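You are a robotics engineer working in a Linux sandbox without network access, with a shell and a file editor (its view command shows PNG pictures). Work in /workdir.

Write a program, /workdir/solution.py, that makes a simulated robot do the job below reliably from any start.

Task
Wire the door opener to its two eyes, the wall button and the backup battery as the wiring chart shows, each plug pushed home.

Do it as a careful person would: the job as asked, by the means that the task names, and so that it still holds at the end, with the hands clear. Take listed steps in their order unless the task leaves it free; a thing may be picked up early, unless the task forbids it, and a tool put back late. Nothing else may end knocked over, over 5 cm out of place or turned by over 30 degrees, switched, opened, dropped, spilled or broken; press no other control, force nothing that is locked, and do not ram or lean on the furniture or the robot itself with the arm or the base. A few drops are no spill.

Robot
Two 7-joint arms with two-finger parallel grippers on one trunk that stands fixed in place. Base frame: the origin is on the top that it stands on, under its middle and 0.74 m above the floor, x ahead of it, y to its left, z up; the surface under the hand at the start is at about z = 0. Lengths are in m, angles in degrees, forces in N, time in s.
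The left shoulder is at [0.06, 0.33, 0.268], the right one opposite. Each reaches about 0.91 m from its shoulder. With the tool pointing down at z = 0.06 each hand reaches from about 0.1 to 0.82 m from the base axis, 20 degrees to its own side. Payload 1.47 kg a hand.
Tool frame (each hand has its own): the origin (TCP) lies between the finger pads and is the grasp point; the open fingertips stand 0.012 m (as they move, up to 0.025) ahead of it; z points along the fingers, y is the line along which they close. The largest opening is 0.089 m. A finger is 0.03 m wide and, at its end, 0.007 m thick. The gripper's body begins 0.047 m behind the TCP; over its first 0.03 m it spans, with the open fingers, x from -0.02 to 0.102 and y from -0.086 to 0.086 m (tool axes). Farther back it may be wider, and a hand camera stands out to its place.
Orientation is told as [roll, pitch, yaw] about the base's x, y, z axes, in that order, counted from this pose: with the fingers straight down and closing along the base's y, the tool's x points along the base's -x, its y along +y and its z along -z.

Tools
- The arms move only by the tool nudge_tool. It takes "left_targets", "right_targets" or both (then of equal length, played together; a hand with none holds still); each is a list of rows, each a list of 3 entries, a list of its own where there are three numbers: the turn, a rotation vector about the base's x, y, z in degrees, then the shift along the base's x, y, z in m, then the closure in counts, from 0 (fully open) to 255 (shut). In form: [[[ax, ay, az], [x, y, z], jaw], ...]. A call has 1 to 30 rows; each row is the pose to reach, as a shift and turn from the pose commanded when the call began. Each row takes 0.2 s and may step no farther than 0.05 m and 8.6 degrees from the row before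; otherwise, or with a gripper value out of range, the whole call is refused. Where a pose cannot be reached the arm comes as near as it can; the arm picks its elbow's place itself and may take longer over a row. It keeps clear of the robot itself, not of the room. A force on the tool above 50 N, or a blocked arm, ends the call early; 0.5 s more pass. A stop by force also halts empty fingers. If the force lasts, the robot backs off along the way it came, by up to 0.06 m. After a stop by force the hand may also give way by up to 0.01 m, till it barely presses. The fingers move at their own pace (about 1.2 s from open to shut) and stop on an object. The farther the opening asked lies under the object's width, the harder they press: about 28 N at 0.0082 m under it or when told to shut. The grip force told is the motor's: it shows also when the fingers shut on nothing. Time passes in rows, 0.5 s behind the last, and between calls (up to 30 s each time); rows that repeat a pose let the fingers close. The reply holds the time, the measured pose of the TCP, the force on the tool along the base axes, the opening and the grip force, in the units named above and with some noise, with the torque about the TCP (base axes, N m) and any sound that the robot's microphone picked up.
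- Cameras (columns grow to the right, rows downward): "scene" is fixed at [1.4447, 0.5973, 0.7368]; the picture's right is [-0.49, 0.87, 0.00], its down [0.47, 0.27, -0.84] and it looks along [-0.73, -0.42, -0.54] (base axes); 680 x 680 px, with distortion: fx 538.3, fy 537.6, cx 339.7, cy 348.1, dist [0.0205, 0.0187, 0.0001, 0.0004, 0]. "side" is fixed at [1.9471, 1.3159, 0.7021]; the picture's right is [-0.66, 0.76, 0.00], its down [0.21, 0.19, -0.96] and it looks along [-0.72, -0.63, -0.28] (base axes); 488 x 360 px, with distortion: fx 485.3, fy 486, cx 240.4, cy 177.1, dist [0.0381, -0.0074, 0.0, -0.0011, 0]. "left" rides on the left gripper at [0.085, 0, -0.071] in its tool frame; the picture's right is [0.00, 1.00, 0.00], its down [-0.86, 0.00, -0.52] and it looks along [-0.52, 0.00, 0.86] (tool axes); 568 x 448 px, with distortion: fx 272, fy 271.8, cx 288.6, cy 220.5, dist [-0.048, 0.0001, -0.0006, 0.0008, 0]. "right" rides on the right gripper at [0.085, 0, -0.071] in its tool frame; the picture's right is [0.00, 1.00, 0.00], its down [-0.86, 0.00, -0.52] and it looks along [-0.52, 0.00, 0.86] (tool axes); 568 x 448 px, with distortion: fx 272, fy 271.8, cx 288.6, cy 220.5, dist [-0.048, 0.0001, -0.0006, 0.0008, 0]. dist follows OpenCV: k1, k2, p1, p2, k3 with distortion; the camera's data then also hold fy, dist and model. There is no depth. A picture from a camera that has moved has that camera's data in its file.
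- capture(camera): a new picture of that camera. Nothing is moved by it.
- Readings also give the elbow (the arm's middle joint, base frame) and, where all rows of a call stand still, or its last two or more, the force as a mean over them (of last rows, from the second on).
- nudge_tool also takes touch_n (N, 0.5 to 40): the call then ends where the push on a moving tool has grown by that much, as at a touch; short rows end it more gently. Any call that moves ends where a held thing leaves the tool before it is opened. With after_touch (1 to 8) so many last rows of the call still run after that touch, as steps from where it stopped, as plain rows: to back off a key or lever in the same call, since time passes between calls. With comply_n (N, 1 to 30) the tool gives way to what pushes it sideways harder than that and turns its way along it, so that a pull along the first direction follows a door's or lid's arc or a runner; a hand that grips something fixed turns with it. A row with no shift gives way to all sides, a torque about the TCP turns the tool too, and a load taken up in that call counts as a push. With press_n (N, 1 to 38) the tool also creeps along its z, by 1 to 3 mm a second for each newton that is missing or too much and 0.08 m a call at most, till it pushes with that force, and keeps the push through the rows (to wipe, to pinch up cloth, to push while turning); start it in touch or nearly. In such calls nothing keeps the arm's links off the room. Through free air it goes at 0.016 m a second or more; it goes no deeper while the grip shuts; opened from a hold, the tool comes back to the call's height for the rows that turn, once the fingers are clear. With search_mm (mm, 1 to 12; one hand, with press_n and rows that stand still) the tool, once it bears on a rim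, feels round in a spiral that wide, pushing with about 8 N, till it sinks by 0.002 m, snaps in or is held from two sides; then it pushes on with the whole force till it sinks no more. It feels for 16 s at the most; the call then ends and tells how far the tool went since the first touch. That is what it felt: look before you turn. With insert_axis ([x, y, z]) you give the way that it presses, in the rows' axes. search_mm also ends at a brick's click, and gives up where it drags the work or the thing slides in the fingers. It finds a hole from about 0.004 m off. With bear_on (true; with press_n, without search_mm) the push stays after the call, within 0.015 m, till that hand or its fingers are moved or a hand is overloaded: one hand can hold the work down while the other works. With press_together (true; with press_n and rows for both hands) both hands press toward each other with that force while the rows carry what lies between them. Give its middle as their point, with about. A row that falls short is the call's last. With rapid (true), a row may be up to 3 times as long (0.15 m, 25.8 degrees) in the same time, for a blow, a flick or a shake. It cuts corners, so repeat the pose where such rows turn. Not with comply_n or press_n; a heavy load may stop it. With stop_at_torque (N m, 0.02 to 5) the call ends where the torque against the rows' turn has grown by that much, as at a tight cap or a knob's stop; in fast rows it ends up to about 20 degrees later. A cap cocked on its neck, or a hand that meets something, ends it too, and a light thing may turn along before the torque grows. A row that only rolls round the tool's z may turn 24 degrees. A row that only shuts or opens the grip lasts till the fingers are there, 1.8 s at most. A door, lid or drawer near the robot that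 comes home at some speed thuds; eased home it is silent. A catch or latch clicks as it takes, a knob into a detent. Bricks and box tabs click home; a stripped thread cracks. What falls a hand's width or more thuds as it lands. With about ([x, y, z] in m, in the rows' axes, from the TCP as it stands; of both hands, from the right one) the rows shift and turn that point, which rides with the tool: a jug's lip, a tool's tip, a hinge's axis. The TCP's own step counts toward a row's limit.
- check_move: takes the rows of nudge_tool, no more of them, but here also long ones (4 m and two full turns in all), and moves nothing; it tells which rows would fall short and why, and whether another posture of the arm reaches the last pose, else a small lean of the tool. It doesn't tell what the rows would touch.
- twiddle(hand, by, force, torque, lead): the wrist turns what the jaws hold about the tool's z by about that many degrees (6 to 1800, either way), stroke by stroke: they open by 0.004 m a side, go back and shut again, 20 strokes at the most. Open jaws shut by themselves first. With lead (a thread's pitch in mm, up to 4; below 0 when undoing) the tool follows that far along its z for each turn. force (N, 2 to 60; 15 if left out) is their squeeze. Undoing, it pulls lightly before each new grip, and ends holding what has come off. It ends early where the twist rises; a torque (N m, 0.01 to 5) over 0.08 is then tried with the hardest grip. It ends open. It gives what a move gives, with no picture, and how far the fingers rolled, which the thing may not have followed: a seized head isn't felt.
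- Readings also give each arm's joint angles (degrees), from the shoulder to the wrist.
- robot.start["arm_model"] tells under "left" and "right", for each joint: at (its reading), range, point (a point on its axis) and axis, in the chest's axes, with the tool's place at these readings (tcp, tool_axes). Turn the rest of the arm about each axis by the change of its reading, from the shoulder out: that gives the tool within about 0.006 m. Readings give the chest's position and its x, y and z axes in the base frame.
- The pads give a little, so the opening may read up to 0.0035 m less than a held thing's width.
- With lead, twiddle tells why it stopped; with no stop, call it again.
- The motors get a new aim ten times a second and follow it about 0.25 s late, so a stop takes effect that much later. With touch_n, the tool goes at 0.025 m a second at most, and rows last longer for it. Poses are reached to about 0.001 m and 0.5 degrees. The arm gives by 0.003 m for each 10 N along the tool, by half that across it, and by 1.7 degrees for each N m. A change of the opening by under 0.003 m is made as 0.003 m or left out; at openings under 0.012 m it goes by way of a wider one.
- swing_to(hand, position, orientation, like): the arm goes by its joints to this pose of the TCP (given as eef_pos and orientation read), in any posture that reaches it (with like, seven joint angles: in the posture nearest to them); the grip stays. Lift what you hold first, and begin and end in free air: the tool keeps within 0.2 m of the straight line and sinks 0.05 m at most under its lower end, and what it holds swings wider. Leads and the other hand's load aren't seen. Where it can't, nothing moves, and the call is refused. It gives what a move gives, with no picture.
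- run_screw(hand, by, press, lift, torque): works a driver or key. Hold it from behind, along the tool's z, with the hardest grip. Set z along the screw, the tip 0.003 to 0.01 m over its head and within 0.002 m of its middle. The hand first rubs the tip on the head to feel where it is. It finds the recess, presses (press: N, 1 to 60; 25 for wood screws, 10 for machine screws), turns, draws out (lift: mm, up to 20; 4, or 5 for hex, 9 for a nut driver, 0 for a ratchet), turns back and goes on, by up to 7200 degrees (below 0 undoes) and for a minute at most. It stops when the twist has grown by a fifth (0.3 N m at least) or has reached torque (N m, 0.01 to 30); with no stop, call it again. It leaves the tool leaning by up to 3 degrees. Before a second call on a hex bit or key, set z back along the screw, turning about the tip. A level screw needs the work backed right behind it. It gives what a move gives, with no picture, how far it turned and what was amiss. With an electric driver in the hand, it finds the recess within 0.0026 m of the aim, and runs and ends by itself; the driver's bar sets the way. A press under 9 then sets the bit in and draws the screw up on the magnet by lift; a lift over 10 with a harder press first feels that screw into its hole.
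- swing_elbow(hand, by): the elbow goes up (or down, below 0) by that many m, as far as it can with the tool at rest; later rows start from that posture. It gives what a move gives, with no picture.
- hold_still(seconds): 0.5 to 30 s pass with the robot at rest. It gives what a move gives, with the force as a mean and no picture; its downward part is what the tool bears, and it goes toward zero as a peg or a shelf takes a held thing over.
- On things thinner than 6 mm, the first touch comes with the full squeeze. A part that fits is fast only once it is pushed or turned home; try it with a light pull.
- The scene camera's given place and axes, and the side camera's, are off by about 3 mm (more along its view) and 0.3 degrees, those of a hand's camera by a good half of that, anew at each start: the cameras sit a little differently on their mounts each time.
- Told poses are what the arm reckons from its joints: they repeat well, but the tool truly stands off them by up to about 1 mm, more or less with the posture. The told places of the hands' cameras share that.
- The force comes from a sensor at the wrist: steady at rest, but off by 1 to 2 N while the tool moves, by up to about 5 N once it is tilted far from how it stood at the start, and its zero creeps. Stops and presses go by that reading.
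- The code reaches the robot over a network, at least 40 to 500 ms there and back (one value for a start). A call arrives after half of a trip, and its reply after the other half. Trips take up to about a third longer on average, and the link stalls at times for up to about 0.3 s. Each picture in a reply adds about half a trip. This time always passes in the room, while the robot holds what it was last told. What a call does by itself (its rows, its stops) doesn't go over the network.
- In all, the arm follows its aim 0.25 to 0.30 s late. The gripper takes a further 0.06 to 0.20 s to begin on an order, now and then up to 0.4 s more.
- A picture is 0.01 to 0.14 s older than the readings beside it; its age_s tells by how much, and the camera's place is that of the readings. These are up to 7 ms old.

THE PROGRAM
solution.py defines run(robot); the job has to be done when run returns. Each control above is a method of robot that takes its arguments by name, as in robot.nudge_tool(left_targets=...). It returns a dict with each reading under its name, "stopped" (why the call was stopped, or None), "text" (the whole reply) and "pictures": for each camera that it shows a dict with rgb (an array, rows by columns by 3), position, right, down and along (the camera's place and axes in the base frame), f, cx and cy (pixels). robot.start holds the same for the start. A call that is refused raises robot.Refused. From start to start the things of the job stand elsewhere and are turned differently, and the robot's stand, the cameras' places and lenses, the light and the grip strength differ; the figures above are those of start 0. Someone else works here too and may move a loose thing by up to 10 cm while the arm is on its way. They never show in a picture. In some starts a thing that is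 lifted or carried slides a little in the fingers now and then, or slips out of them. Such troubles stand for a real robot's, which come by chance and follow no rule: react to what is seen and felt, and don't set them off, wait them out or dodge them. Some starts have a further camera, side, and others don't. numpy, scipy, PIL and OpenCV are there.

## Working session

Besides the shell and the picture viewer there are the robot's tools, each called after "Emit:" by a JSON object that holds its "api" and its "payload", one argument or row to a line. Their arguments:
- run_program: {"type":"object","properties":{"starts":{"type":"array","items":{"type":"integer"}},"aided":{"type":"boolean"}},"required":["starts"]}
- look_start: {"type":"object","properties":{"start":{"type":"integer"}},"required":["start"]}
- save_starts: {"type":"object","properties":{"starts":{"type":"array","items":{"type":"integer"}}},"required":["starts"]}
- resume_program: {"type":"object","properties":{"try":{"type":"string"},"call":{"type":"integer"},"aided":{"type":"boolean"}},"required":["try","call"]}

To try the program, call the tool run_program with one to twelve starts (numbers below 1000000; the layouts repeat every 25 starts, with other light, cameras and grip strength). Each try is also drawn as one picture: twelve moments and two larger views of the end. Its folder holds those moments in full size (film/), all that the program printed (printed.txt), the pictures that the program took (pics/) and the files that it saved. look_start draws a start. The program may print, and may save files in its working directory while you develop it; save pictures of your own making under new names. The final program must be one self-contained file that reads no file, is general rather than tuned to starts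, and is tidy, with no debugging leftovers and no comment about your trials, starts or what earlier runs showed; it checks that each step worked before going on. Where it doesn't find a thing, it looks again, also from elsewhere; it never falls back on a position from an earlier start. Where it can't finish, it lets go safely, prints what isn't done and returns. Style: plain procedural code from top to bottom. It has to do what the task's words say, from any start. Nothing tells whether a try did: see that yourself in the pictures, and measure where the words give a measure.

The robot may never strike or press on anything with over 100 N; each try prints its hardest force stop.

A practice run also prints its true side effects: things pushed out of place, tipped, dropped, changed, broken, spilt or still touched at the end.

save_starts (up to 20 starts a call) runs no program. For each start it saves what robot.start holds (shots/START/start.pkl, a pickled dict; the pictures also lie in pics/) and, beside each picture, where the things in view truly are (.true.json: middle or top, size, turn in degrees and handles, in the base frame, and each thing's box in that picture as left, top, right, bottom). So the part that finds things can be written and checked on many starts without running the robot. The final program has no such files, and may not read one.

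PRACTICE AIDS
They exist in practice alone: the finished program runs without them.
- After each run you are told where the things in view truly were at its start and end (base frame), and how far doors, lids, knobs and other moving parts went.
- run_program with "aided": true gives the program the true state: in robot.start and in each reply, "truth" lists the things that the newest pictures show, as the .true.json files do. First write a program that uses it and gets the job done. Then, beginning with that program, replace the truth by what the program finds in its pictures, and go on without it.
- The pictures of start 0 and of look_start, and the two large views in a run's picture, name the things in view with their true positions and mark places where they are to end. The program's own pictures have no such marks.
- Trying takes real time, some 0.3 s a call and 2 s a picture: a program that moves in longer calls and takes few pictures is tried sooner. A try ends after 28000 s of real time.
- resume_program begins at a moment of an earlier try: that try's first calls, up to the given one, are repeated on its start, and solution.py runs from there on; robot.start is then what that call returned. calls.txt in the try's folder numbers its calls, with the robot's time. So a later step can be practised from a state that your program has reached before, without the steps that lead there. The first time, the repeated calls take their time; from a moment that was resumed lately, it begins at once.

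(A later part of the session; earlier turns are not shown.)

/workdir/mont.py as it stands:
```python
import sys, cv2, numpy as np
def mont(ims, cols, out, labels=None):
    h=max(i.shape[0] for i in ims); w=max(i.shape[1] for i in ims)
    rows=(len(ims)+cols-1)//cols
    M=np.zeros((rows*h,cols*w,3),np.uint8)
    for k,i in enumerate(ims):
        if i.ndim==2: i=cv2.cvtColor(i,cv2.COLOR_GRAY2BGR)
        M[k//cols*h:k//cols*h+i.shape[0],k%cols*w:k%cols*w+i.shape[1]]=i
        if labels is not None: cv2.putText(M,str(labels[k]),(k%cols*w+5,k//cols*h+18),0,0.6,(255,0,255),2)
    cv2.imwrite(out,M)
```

View /workdir/v/a.png

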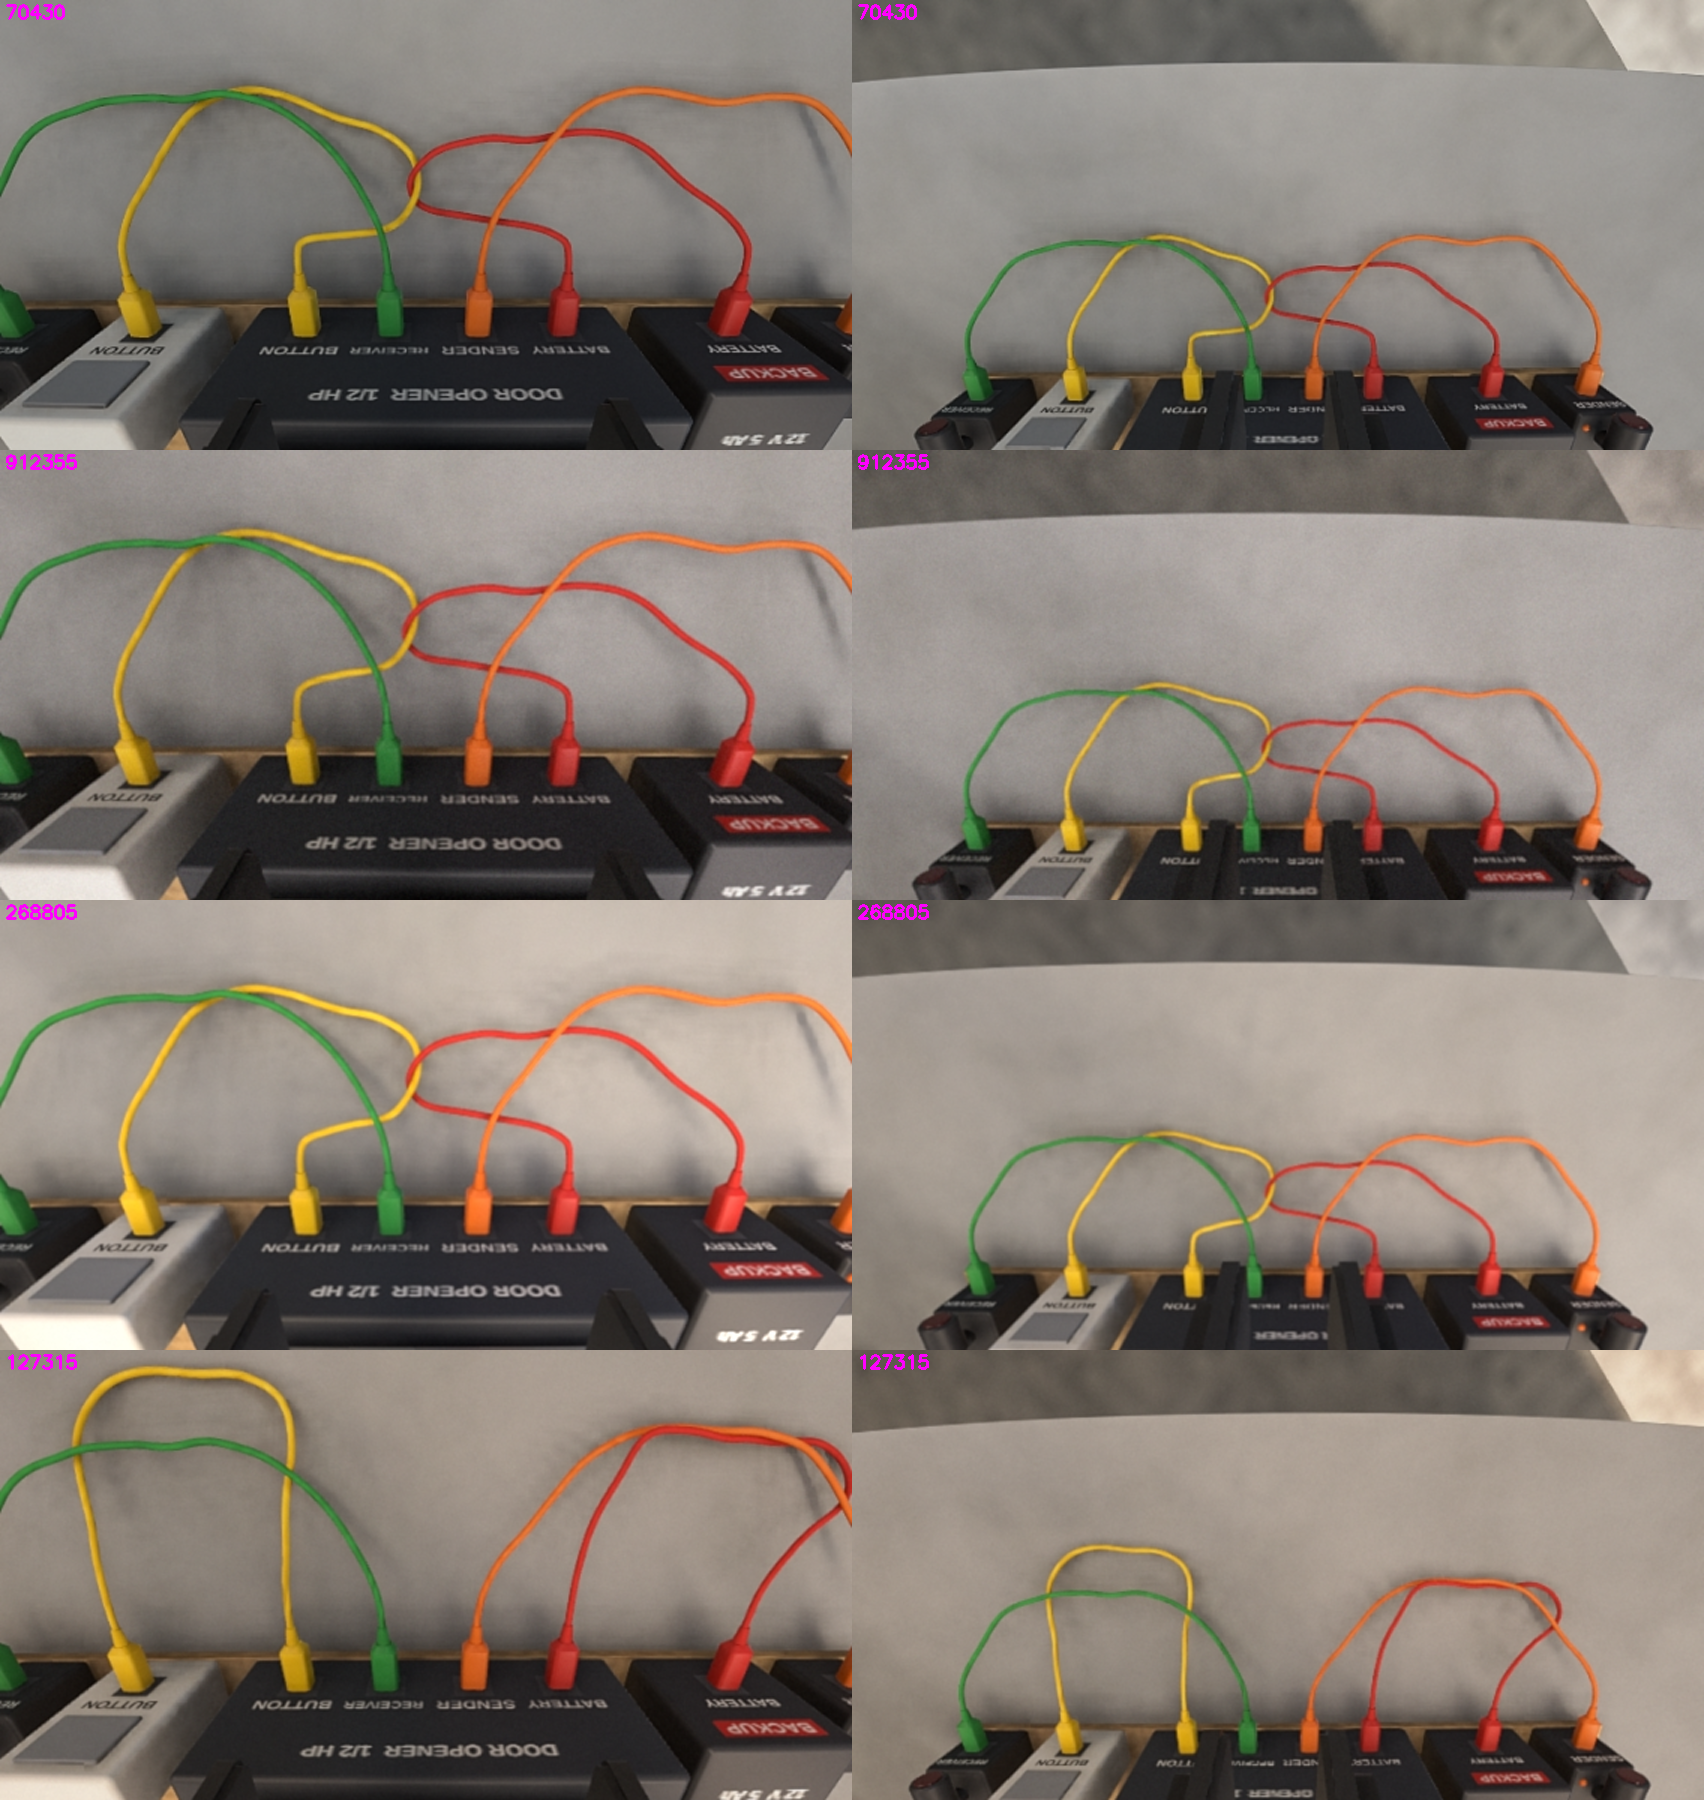

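Emit:
{"api": "run_program", "payload": {
  "starts": [98721,411116,58343,777219,204747,639998,12366,950068,483394,871172,35523,726238]
}}

```text
start 98721: the program ran to its end; ended at 456 s after 354 calls; force stops 0; side effects: none; picture: runs/025_start98721/film.png
truly, at the start (base frame, m): orange lead middle [0.815, 0.335, 0.003]; orange plug middle [0.906, 0.247, 0.008], turned -165.0 degrees; orange plug middle [0.781, 0.212, 0.008], turned -165.0 degrees; red lead middle [0.65, 0.368, 0.003]; red plug middle [0.723, 0.266, 0.008], turned -175.0 degrees; red plug middle [0.594, 0.256, 0.008], turned -175.0 degrees; yellow lead middle [0.493, 0.345, 0.003]; yellow plug middle [0.536, 0.225, 0.008], turned 169.0 degrees; yellow plug middle [0.408, 0.25, 0.008], turned 169.0 degrees; green lead middle [0.264, 0.311, 0.003]; green plug middle [0.341, 0.21, 0.008], turned -173.0 degrees; green plug middle [0.212, 0.195, 0.008], turned -173.0 degrees
truly, at the end (base frame, m): orange lead middle [0.72, 0.26, 0.032]; orange plug middle [0.846, 0.167, 0.05], turned -180.0 degrees; orange plug middle [0.593, 0.168, 0.05], turned 179.0 degrees; red lead middle [0.7, 0.274, 0.023]; red plug middle [0.754, 0.17, 0.05], turned 180.0 degrees; red plug middle [0.647, 0.17, 0.05], turned -180.0 degrees; yellow lead middle [0.432, 0.274, 0.024]; yellow plug middle [0.485, 0.168, 0.05], turned 180.0 degrees; yellow plug middle [0.377, 0.169, 0.05], turned -180.0 degrees; green lead middle [0.412, 0.259, 0.033]; green plug middle [0.539, 0.167, 0.05], turned -180.0 degrees; green plug middle [0.286, 0.168, 0.05], turned -180.0 degrees
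All eight plugs are home.

start 411116: the program ran to its end; ended at 440 s after 335 calls; force stops 0; side effects: none; picture: runs/025_start411116/film.png
truly, at the start (base frame, m): orange lead middle [0.803, 0.337, 0.003]; orange plug middle [0.92, 0.286, 0.008], turned -145.0 degrees; orange plug middle [0.814, 0.21, 0.008], turned -145.0 degrees; red lead middle [0.653, 0.358, 0.003]; red plug middle [0.729, 0.258, 0.008], turned -174.0 degrees; red plug middle [0.6, 0.244, 0.008], turned -174.0 degrees; yellow lead middle [0.476, 0.327, 0.003]; yellow plug middle [0.541, 0.218, 0.008], turned 180.0 degrees; yellow plug middle [0.411, 0.218, 0.008], turned -180.0 degrees; green lead middle [0.293, 0.35, 0.003]; green plug middle [0.327, 0.228, 0.008], turned 165.0 degrees; green plug middle [0.202, 0.261, 0.008], turned 165.0 degrees
truly, at the end (base frame, m): orange lead middle [0.72, 0.259, 0.028]; orange plug middle [0.845, 0.168, 0.05], turned -179.0 degrees; orange plug middle [0.593, 0.169, 0.05], turned 179.0 degrees; red lead middle [0.7, 0.274, 0.024]; red plug middle [0.754, 0.17, 0.05], turned 180.0 degrees; red plug middle [0.647, 0.17, 0.05], turned -180.0 degrees; yellow lead middle [0.431, 0.273, 0.024]; yellow plug middle [0.485, 0.168, 0.05], turned 180.0 degrees; yellow plug middle [0.377, 0.168, 0.05], turned -180.0 degrees; green lead middle [0.412, 0.259, 0.033]; green plug middle [0.538, 0.168, 0.05], turned -179.0 degrees; green plug middle [0.286, 0.167, 0.05], turned -180.0 degrees
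All eight plugs are home.

start 58343: the program ran to its end; ended at 502 s after 353 calls; force stops 0; side effects: none; picture: runs/025_start58343/film.png
truly, at the start (base frame, m): orange lead middle [0.839, 0.392, 0.003]; orange plug middle [0.911, 0.287, 0.008], turned -176.0 degrees; orange plug middle [0.781, 0.278, 0.008], turned -176.0 degrees; red lead middle [0.686, 0.33, 0.003]; red plug middle [0.736, 0.214, 0.008], turned 172.0 degrees; red plug middle [0.607, 0.232, 0.008], turned 172.0 degrees; yellow lead middle [0.486, 0.332, 0.003]; yellow plug middle [0.53, 0.212, 0.008], turned 170.0 degrees; yellow plug middle [0.402, 0.236, 0.008], turned 170.0 degrees; green lead middle [0.27, 0.378, 0.003]; green plug middle [0.359, 0.287, 0.008], turned -166.0 degrees; green plug middle [0.233, 0.256, 0.008], turned -166.0 degrees
truly, at the end (base frame, m): orange lead middle [0.72, 0.259, 0.033]; orange plug middle [0.846, 0.167, 0.05], turned 180.0 degrees; orange plug middle [0.593, 0.167, 0.05], turned 180.0 degrees; red lead middle [0.701, 0.274, 0.024]; red plug middle [0.754, 0.17, 0.05], turned 180.0 degrees; red plug middle [0.647, 0.17, 0.05], turned -180.0 degrees; yellow lead middle [0.431, 0.273, 0.024]; yellow plug middle [0.485, 0.168, 0.05], turned 180.0 degrees; yellow plug middle [0.377, 0.168, 0.05], turned -180.0 degrees; green lead middle [0.412, 0.259, 0.033]; green plug middle [0.538, 0.168, 0.05], turned -180.0 degrees; green plug middle [0.286, 0.168, 0.05], turned 180.0 degrees
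All eight plugs are home.

start 777219: the program ran to its end; ended at 533 s after 394 calls; force stops 0; side effects: none; picture: runs/025_start777219/film.png
truly, at the start (base frame, m): orange lead middle [0.727, 0.381, 0.003]; orange plug middle [0.775, 0.262, 0.008], turned 171.0 degrees; orange plug middle [0.646, 0.282, 0.008], turned 172.0 degrees; red lead middle [0.67, 0.328, 0.004]; red plug middle [0.715, 0.21, 0.008], turned 170.0 degrees; red plug middle [0.587, 0.233, 0.008], turned 170.0 degrees; yellow lead middle [0.51, 0.332, 0.003]; yellow plug middle [0.516, 0.205, 0.008], turned 152.0 degrees; yellow plug middle [0.401, 0.266, 0.008], turned 152.0 degrees; green lead middle [0.253, 0.393, 0.003]; green plug middle [0.358, 0.321, 0.008], turned -155.0 degrees; green plug middle [0.24, 0.266, 0.008], turned -155.0 degrees
truly, at the end (base frame, m): orange lead middle [0.719, 0.259, 0.03]; orange plug middle [0.846, 0.168, 0.05], turned 180.0 degrees; orange plug middle [0.593, 0.167, 0.05], turned 180.0 degrees; red lead middle [0.7, 0.274, 0.024]; red plug middle [0.754, 0.17, 0.05], turned -180.0 degrees; red plug middle [0.646, 0.171, 0.05], turned -179.0 degrees; yellow lead middle [0.43, 0.274, 0.024]; yellow plug middle [0.485, 0.168, 0.05], turned 180.0 degrees; yellow plug middle [0.377, 0.168, 0.05], turned -180.0 degrees; green lead middle [0.413, 0.26, 0.032]; green plug middle [0.539, 0.167, 0.05], turned -180.0 degrees; green plug middle [0.286, 0.169, 0.05], turned 180.0 degrees
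All eight plugs are home.

start 204747: the program ran to its end; ended at 478 s after 351 calls; force stops 0; side effects: none; picture: runs/025_start204747/film.png
truly, at the start (base frame, m): orange lead middle [0.759, 0.378, 0.004]; orange plug middle [0.798, 0.256, 0.008], turned 167.0 degrees; orange plug middle [0.671, 0.286, 0.008], turned 167.0 degrees; red lead middle [0.654, 0.329, 0.003]; red plug middle [0.724, 0.224, 0.008], turned -177.0 degrees; red plug middle [0.594, 0.218, 0.008], turned -177.0 degrees; yellow lead middle [0.426, 0.365, 0.004]; yellow plug middle [0.53, 0.284, 0.008], turned -157.0 degrees; yellow plug middle [0.408, 0.246, 0.008], turned -154.0 degrees; green lead middle [0.308, 0.338, 0.004]; green plug middle [0.343, 0.213, 0.008], turned 167.0 degrees; green plug middle [0.217, 0.249, 0.008], turned 163.0 degrees
truly, at the end (base frame, m): orange lead middle [0.72, 0.26, 0.032]; orange plug middle [0.846, 0.168, 0.05], turned -180.0 degrees; orange plug middle [0.593, 0.168, 0.05], turned 179.0 degrees; red lead middle [0.699, 0.274, 0.024]; red plug middle [0.754, 0.17, 0.05], turned 180.0 degrees; red plug middle [0.647, 0.17, 0.05], turned -180.0 degrees; yellow lead middle [0.462, 0.247, 0.032]; yellow plug middle [0.485, 0.168, 0.05], turned 180.0 degrees; yellow plug middle [0.378, 0.168, 0.05], turned 179.0 degrees; green lead middle [0.404, 0.253, 0.037]; green plug middle [0.538, 0.167, 0.05], turned -179.0 degrees; green plug middle [0.286, 0.168, 0.05], turned 180.0 degrees
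All eight plugs are home.

start 639998: the program ran to its end; ended at 447 s after 322 calls; force stops 0; side effects: none; picture: runs/025_start639998/film.png
truly, at the start (base frame, m): orange lead middle [0.794, 0.346, 0.003]; orange plug middle [0.898, 0.272, 0.008], turned -156.0 degrees; orange plug middle [0.779, 0.219, 0.008], turned -156.0 degrees; red lead middle [0.593, 0.335, 0.004]; red plug middle [0.611, 0.21, 0.008], turned 158.0 degrees; red plug middle [0.491, 0.262, 0.008], turned 157.0 degrees; yellow lead middle [0.486, 0.342, 0.003]; yellow plug middle [0.55, 0.233, 0.008], turned -180.0 degrees; yellow plug middle [0.42, 0.233, 0.008], turned 180.0 degrees; green lead middle [0.258, 0.349, 0.003]; green plug middle [0.339, 0.25, 0.008], turned -171.0 degrees; green plug middle [0.21, 0.231, 0.008], turned -171.0 degrees
truly, at the end (base frame, m): orange lead middle [0.72, 0.259, 0.032]; orange plug middle [0.846, 0.167, 0.05], turned 180.0 degrees; orange plug middle [0.593, 0.167, 0.05], turned 180.0 degrees; red lead middle [0.7, 0.274, 0.023]; red plug middle [0.754, 0.17, 0.049], turned 180.0 degrees; red plug middle [0.647, 0.17, 0.05], turned -180.0 degrees; yellow lead middle [0.432, 0.274, 0.024]; yellow plug middle [0.485, 0.168, 0.05], turned 180.0 degrees; yellow plug middle [0.378, 0.168, 0.05], turned 180.0 degrees; green lead middle [0.412, 0.26, 0.033]; green plug middle [0.538, 0.168, 0.05], turned -179.0 degrees; green plug middle [0.286, 0.169, 0.05], turned -180.0 degrees
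All eight plugs are home.

start 12366: the program ran to its end; ended at 444 s after 298 calls; force stops 0; side effects: none; picture: runs/025_start12366/film.png
truly, at the start (base frame, m): orange lead middle [0.803, 0.337, 0.003]; orange plug middle [0.92, 0.286, 0.008], turned -145.0 degrees; orange plug middle [0.814, 0.21, 0.008], turned -145.0 degrees; red lead middle [0.653, 0.358, 0.003]; red plug middle [0.729, 0.258, 0.008], turned -174.0 degrees; red plug middle [0.6, 0.244, 0.008], turned -174.0 degrees; yellow lead middle [0.476, 0.327, 0.003]; yellow plug middle [0.541, 0.218, 0.008], turned 180.0 degrees; yellow plug middle [0.411, 0.218, 0.008], turned -180.0 degrees; green lead middle [0.293, 0.35, 0.003]; green plug middle [0.327, 0.228, 0.008], turned 165.0 degrees; green plug middle [0.202, 0.261, 0.008], turned 165.0 degrees
truly, at the end (base frame, m): orange lead middle [0.72, 0.26, 0.032]; orange plug middle [0.846, 0.167, 0.05], turned -180.0 degrees; orange plug middle [0.593, 0.169, 0.05], turned 179.0 degrees; red lead middle [0.701, 0.274, 0.023]; red plug middle [0.754, 0.17, 0.05], turned 180.0 degrees; red plug middle [0.647, 0.17, 0.05], turned 180.0 degrees; yellow lead middle [0.431, 0.274, 0.024]; yellow plug middle [0.485, 0.168, 0.05], turned 180.0 degrees; yellow plug middle [0.378, 0.168, 0.05], turned -180.0 degrees; green lead middle [0.413, 0.26, 0.033]; green plug middle [0.539, 0.168, 0.05], turned -180.0 degrees; green plug middle [0.286, 0.169, 0.05], turned 180.0 degrees
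All eight plugs are home.

start 950068: the program ran to its end; ended at 440 s after 349 calls; force stops 0; side effects: none; picture: runs/025_start950068/film.png
truly, at the start (base frame, m): orange lead middle [0.839, 0.392, 0.003]; orange plug middle [0.911, 0.287, 0.008], turned -176.0 degrees; orange plug middle [0.781, 0.278, 0.008], turned -176.0 degrees; red lead middle [0.686, 0.33, 0.003]; red plug middle [0.736, 0.214, 0.008], turned 172.0 degrees; red plug middle [0.607, 0.232, 0.008], turned 172.0 degrees; yellow lead middle [0.486, 0.332, 0.003]; yellow plug middle [0.53, 0.212, 0.008], turned 170.0 degrees; yellow plug middle [0.402, 0.236, 0.008], turned 170.0 degrees; green lead middle [0.27, 0.378, 0.003]; green plug middle [0.359, 0.287, 0.008], turned -166.0 degrees; green plug middle [0.233, 0.256, 0.008], turned -166.0 degrees
truly, at the end (base frame, m): orange lead middle [0.72, 0.259, 0.032]; orange plug middle [0.846, 0.167, 0.05], turned -180.0 degrees; orange plug middle [0.593, 0.167, 0.05], turned 180.0 degrees; red lead middle [0.701, 0.274, 0.024]; red plug middle [0.754, 0.17, 0.05], turned 180.0 degrees; red plug middle [0.647, 0.17, 0.05], turned -180.0 degrees; yellow lead middle [0.431, 0.273, 0.024]; yellow plug middle [0.485, 0.168, 0.05], turned 180.0 degrees; yellow plug middle [0.377, 0.168, 0.05], turned -180.0 degrees; green lead middle [0.412, 0.259, 0.033]; green plug middle [0.539, 0.167, 0.05], turned -180.0 degrees; green plug middle [0.286, 0.167, 0.05], turned 180.0 degrees
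All eight plugs are home.

start 483394: the program ran to its end; ended at 660 s after 395 calls; force stops 0; side effects: none; picture: runs/025_start483394/film.png
truly, at the start (base frame, m): orange lead middle [0.727, 0.381, 0.003]; orange plug middle [0.775, 0.262, 0.008], turned 171.0 degrees; orange plug middle [0.646, 0.282, 0.008], turned 172.0 degrees; red lead middle [0.67, 0.328, 0.004]; red plug middle [0.715, 0.21, 0.008], turned 170.0 degrees; red plug middle [0.587, 0.233, 0.008], turned 170.0 degrees; yellow lead middle [0.51, 0.332, 0.003]; yellow plug middle [0.516, 0.205, 0.008], turned 152.0 degrees; yellow plug middle [0.401, 0.266, 0.008], turned 152.0 degrees; green lead middle [0.253, 0.393, 0.003]; green plug middle [0.358, 0.321, 0.008], turned -155.0 degrees; green plug middle [0.24, 0.266, 0.008], turned -155.0 degrees
truly, at the end (base frame, m): orange lead middle [0.72, 0.259, 0.03]; orange plug middle [0.846, 0.167, 0.05], turned -180.0 degrees; orange plug middle [0.593, 0.168, 0.05], turned 179.0 degrees; red lead middle [0.7, 0.274, 0.024]; red plug middle [0.754, 0.171, 0.05], turned -180.0 degrees; red plug middle [0.647, 0.17, 0.05], turned -180.0 degrees; yellow lead middle [0.431, 0.273, 0.024]; yellow plug middle [0.485, 0.168, 0.05], turned 180.0 degrees; yellow plug middle [0.378, 0.168, 0.05], turned -180.0 degrees; green lead middle [0.412, 0.26, 0.032]; green plug middle [0.539, 0.169, 0.05], turned -180.0 degrees; green plug middle [0.286, 0.169, 0.05], turned 180.0 degrees
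All eight plugs are home.

start 871172: the program ran to its end; ended at 563 s after 363 calls; force stops 0; side effects: none; picture: runs/025_start871172/film.png
truly, at the start (base frame, m): orange lead middle [0.759, 0.378, 0.004]; orange plug middle [0.798, 0.256, 0.008], turned 167.0 degrees; orange plug middle [0.671, 0.286, 0.008], turned 167.0 degrees; red lead middle [0.654, 0.329, 0.003]; red plug middle [0.724, 0.224, 0.008], turned -177.0 degrees; red plug middle [0.594, 0.218, 0.008], turned -177.0 degrees; yellow lead middle [0.426, 0.365, 0.004]; yellow plug middle [0.53, 0.284, 0.008], turned -157.0 degrees; yellow plug middle [0.408, 0.246, 0.008], turned -154.0 degrees; green lead middle [0.308, 0.338, 0.004]; green plug middle [0.343, 0.213, 0.008], turned 167.0 degrees; green plug middle [0.217, 0.249, 0.008], turned 163.0 degrees
truly, at the end (base frame, m): orange lead middle [0.719, 0.259, 0.032]; orange plug middle [0.846, 0.167, 0.05], turned -180.0 degrees; orange plug middle [0.593, 0.167, 0.05], turned 180.0 degrees; red lead middle [0.7, 0.274, 0.024]; red plug middle [0.754, 0.17, 0.05], turned 180.0 degrees; red plug middle [0.647, 0.17, 0.05], turned -180.0 degrees; yellow lead middle [0.462, 0.247, 0.032]; yellow plug middle [0.485, 0.168, 0.05], turned 179.0 degrees; yellow plug middle [0.378, 0.168, 0.05], turned 178.0 degrees; green lead middle [0.404, 0.253, 0.037]; green plug middle [0.538, 0.167, 0.05], turned -179.0 degrees; green plug middle [0.286, 0.168, 0.05], turned -180.0 degrees
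All eight plugs are home.

start 35523: the program ran to its end; ended at 614 s after 352 calls; force stops 0; side effects: none; picture: runs/025_start35523/film.png
truly, at the start (base frame, m): orange lead middle [0.794, 0.346, 0.003]; orange plug middle [0.898, 0.272, 0.008], turned -156.0 degrees; orange plug middle [0.779, 0.219, 0.008], turned -156.0 degrees; red lead middle [0.593, 0.335, 0.004]; red plug middle [0.611, 0.21, 0.008], turned 158.0 degrees; red plug middle [0.491, 0.262, 0.008], turned 157.0 degrees; yellow lead middle [0.486, 0.342, 0.003]; yellow plug middle [0.55, 0.233, 0.008], turned -180.0 degrees; yellow plug middle [0.42, 0.233, 0.008], turned 180.0 degrees; green lead middle [0.258, 0.349, 0.003]; green plug middle [0.339, 0.25, 0.008], turned -171.0 degrees; green plug middle [0.21, 0.231, 0.008], turned -171.0 degrees
truly, at the end (base frame, m): orange lead middle [0.719, 0.259, 0.03]; orange plug middle [0.846, 0.167, 0.05], turned -180.0 degrees; orange plug middle [0.593, 0.168, 0.05], turned 179.0 degrees; red lead middle [0.7, 0.274, 0.024]; red plug middle [0.754, 0.17, 0.05], turned 180.0 degrees; red plug middle [0.647, 0.17, 0.05], turned -180.0 degrees; yellow lead middle [0.432, 0.273, 0.024]; yellow plug middle [0.485, 0.168, 0.05], turned 180.0 degrees; yellow plug middle [0.377, 0.168, 0.05], turned -180.0 degrees; green lead middle [0.413, 0.259, 0.033]; green plug middle [0.539, 0.167, 0.05], turned -180.0 degrees; green plug middle [0.286, 0.167, 0.05], turned 180.0 degrees
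All eight plugs are home.

start 726238: the program ran to its end; ended at 463 s after 339 calls; force stops 0; side effects: none; picture: runs/025_start726238/film.png
truly, at the start (base frame, m): orange lead middle [0.683, -0.104, 0.003]; orange plug middle [0.591, -0.192, 0.008], turned 103.0 degrees; orange plug middle [0.562, -0.065, 0.008], turned 103.0 degrees; red lead middle [0.595, -0.032, 0.004]; red plug middle [0.565, -0.154, 0.008], turned 135.0 degrees; red plug middle [0.473, -0.062, 0.008], turned 135.0 degrees; yellow lead middle [0.484, 0.127, 0.003]; yellow plug middle [0.472, 0.001, 0.008], turned 144.0 degrees; yellow plug middle [0.367, 0.078, 0.008], turned 144.0 degrees; green lead middle [0.231, 0.279, 0.003]; green plug middle [0.27, 0.158, 0.008], turned 167.0 degrees; green plug middle [0.143, 0.186, 0.008], turned 167.0 degrees
truly, at the end (base frame, m): orange lead middle [0.592, -0.125, 0.03]; orange plug middle [0.617, -0.279, 0.05], turned 135.0 degrees; orange plug middle [0.438, -0.1, 0.05], turned 135.0 degrees; red lead middle [0.589, -0.101, 0.023]; red plug middle [0.553, -0.213, 0.05], turned 135.0 degrees; red plug middle [0.477, -0.137, 0.05], turned 135.0 degrees; yellow lead middle [0.399, 0.088, 0.023]; yellow plug middle [0.362, -0.024, 0.05], turned 134.0 degrees; yellow plug middle [0.286, 0.052, 0.05], turned 135.0 degrees; green lead middle [0.375, 0.092, 0.032]; green plug middle [0.4, -0.062, 0.05], turned 136.0 degrees; green plug middle [0.221, 0.117, 0.05], turned 135.0 degrees
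All eight plugs are home.
```

```bash
cd /workdir && md5sum solution.py runs/025_start726238/solution.py runs/023_start301200/solution.py; grep -c "DBG\|truth\|open(\|pickle" solution.py; python - <<'E'
import glob,cv2
from mont import mont
ims=[];lab=[]
for r in sorted(glob.glob('runs/025_*')):
    fs=sorted(glob.glob(r+'/pics/*left.png')+glob.glob(r+'/pics/*right.png'))
    ims.append(cv2.imread(fs[-1])[90:320]); lab.append(r[14:])
mont(ims,3,'v/a.png',lab)
E
```

```text
44ba972dd4609d5faa62efec1c186890  solution.py
44ba972dd4609d5faa62efec1c186890  runs/025_start726238/solution.py
44ba972dd4609d5faa62efec1c186890  runs/023_start301200/solution.py
0
```

View /workdir/v/a.png

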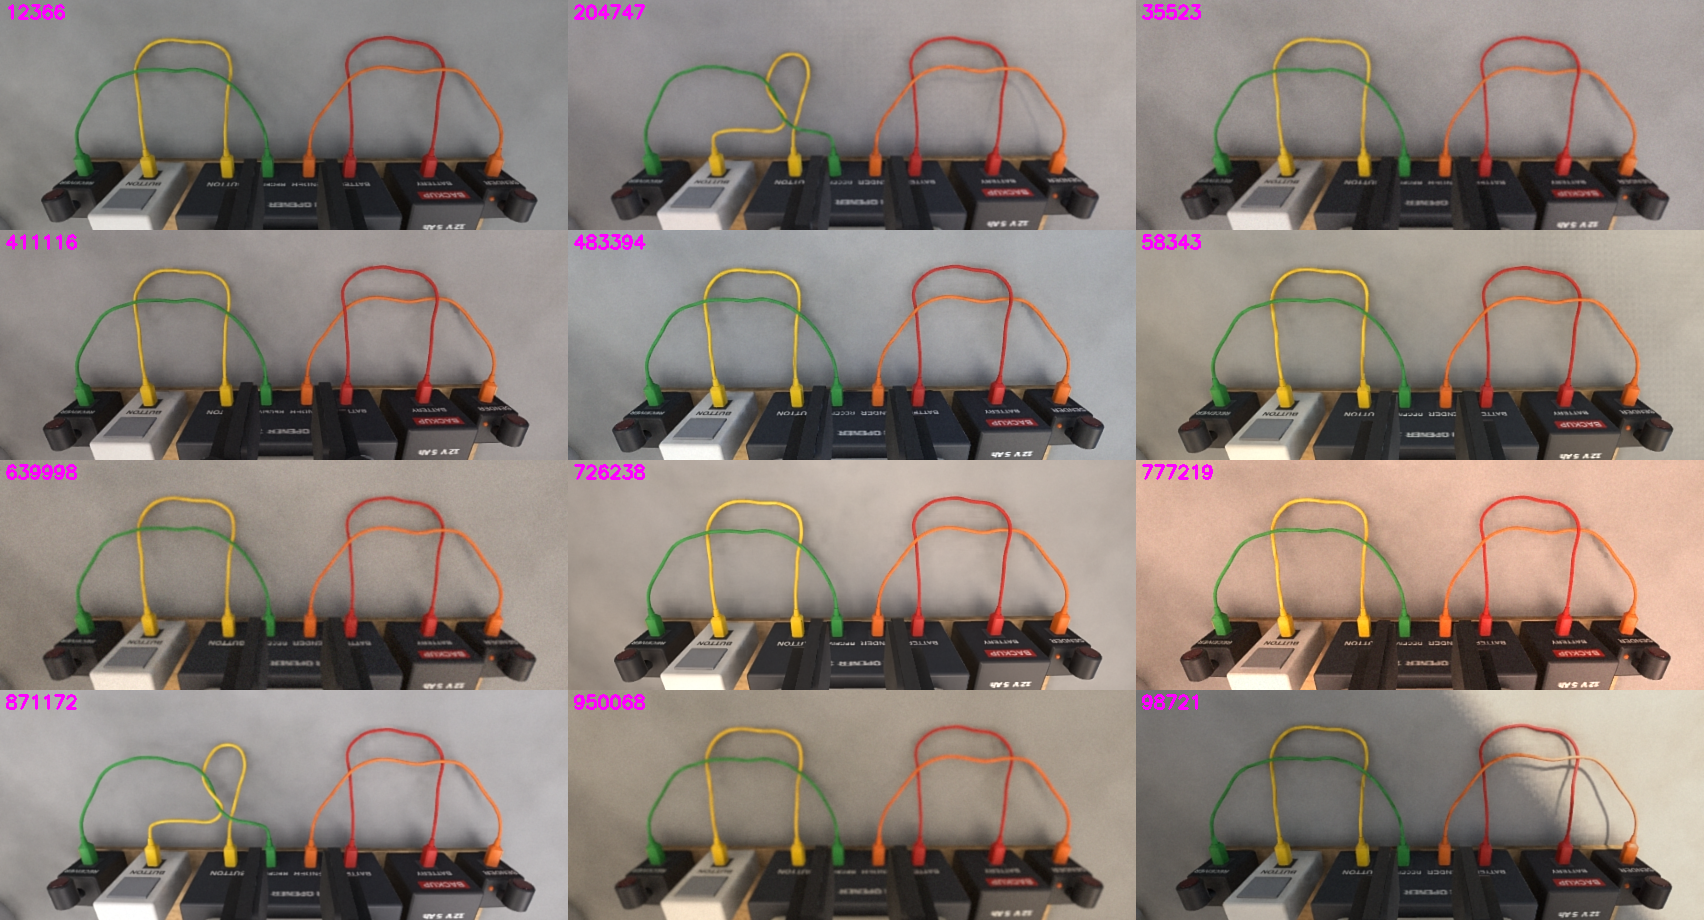

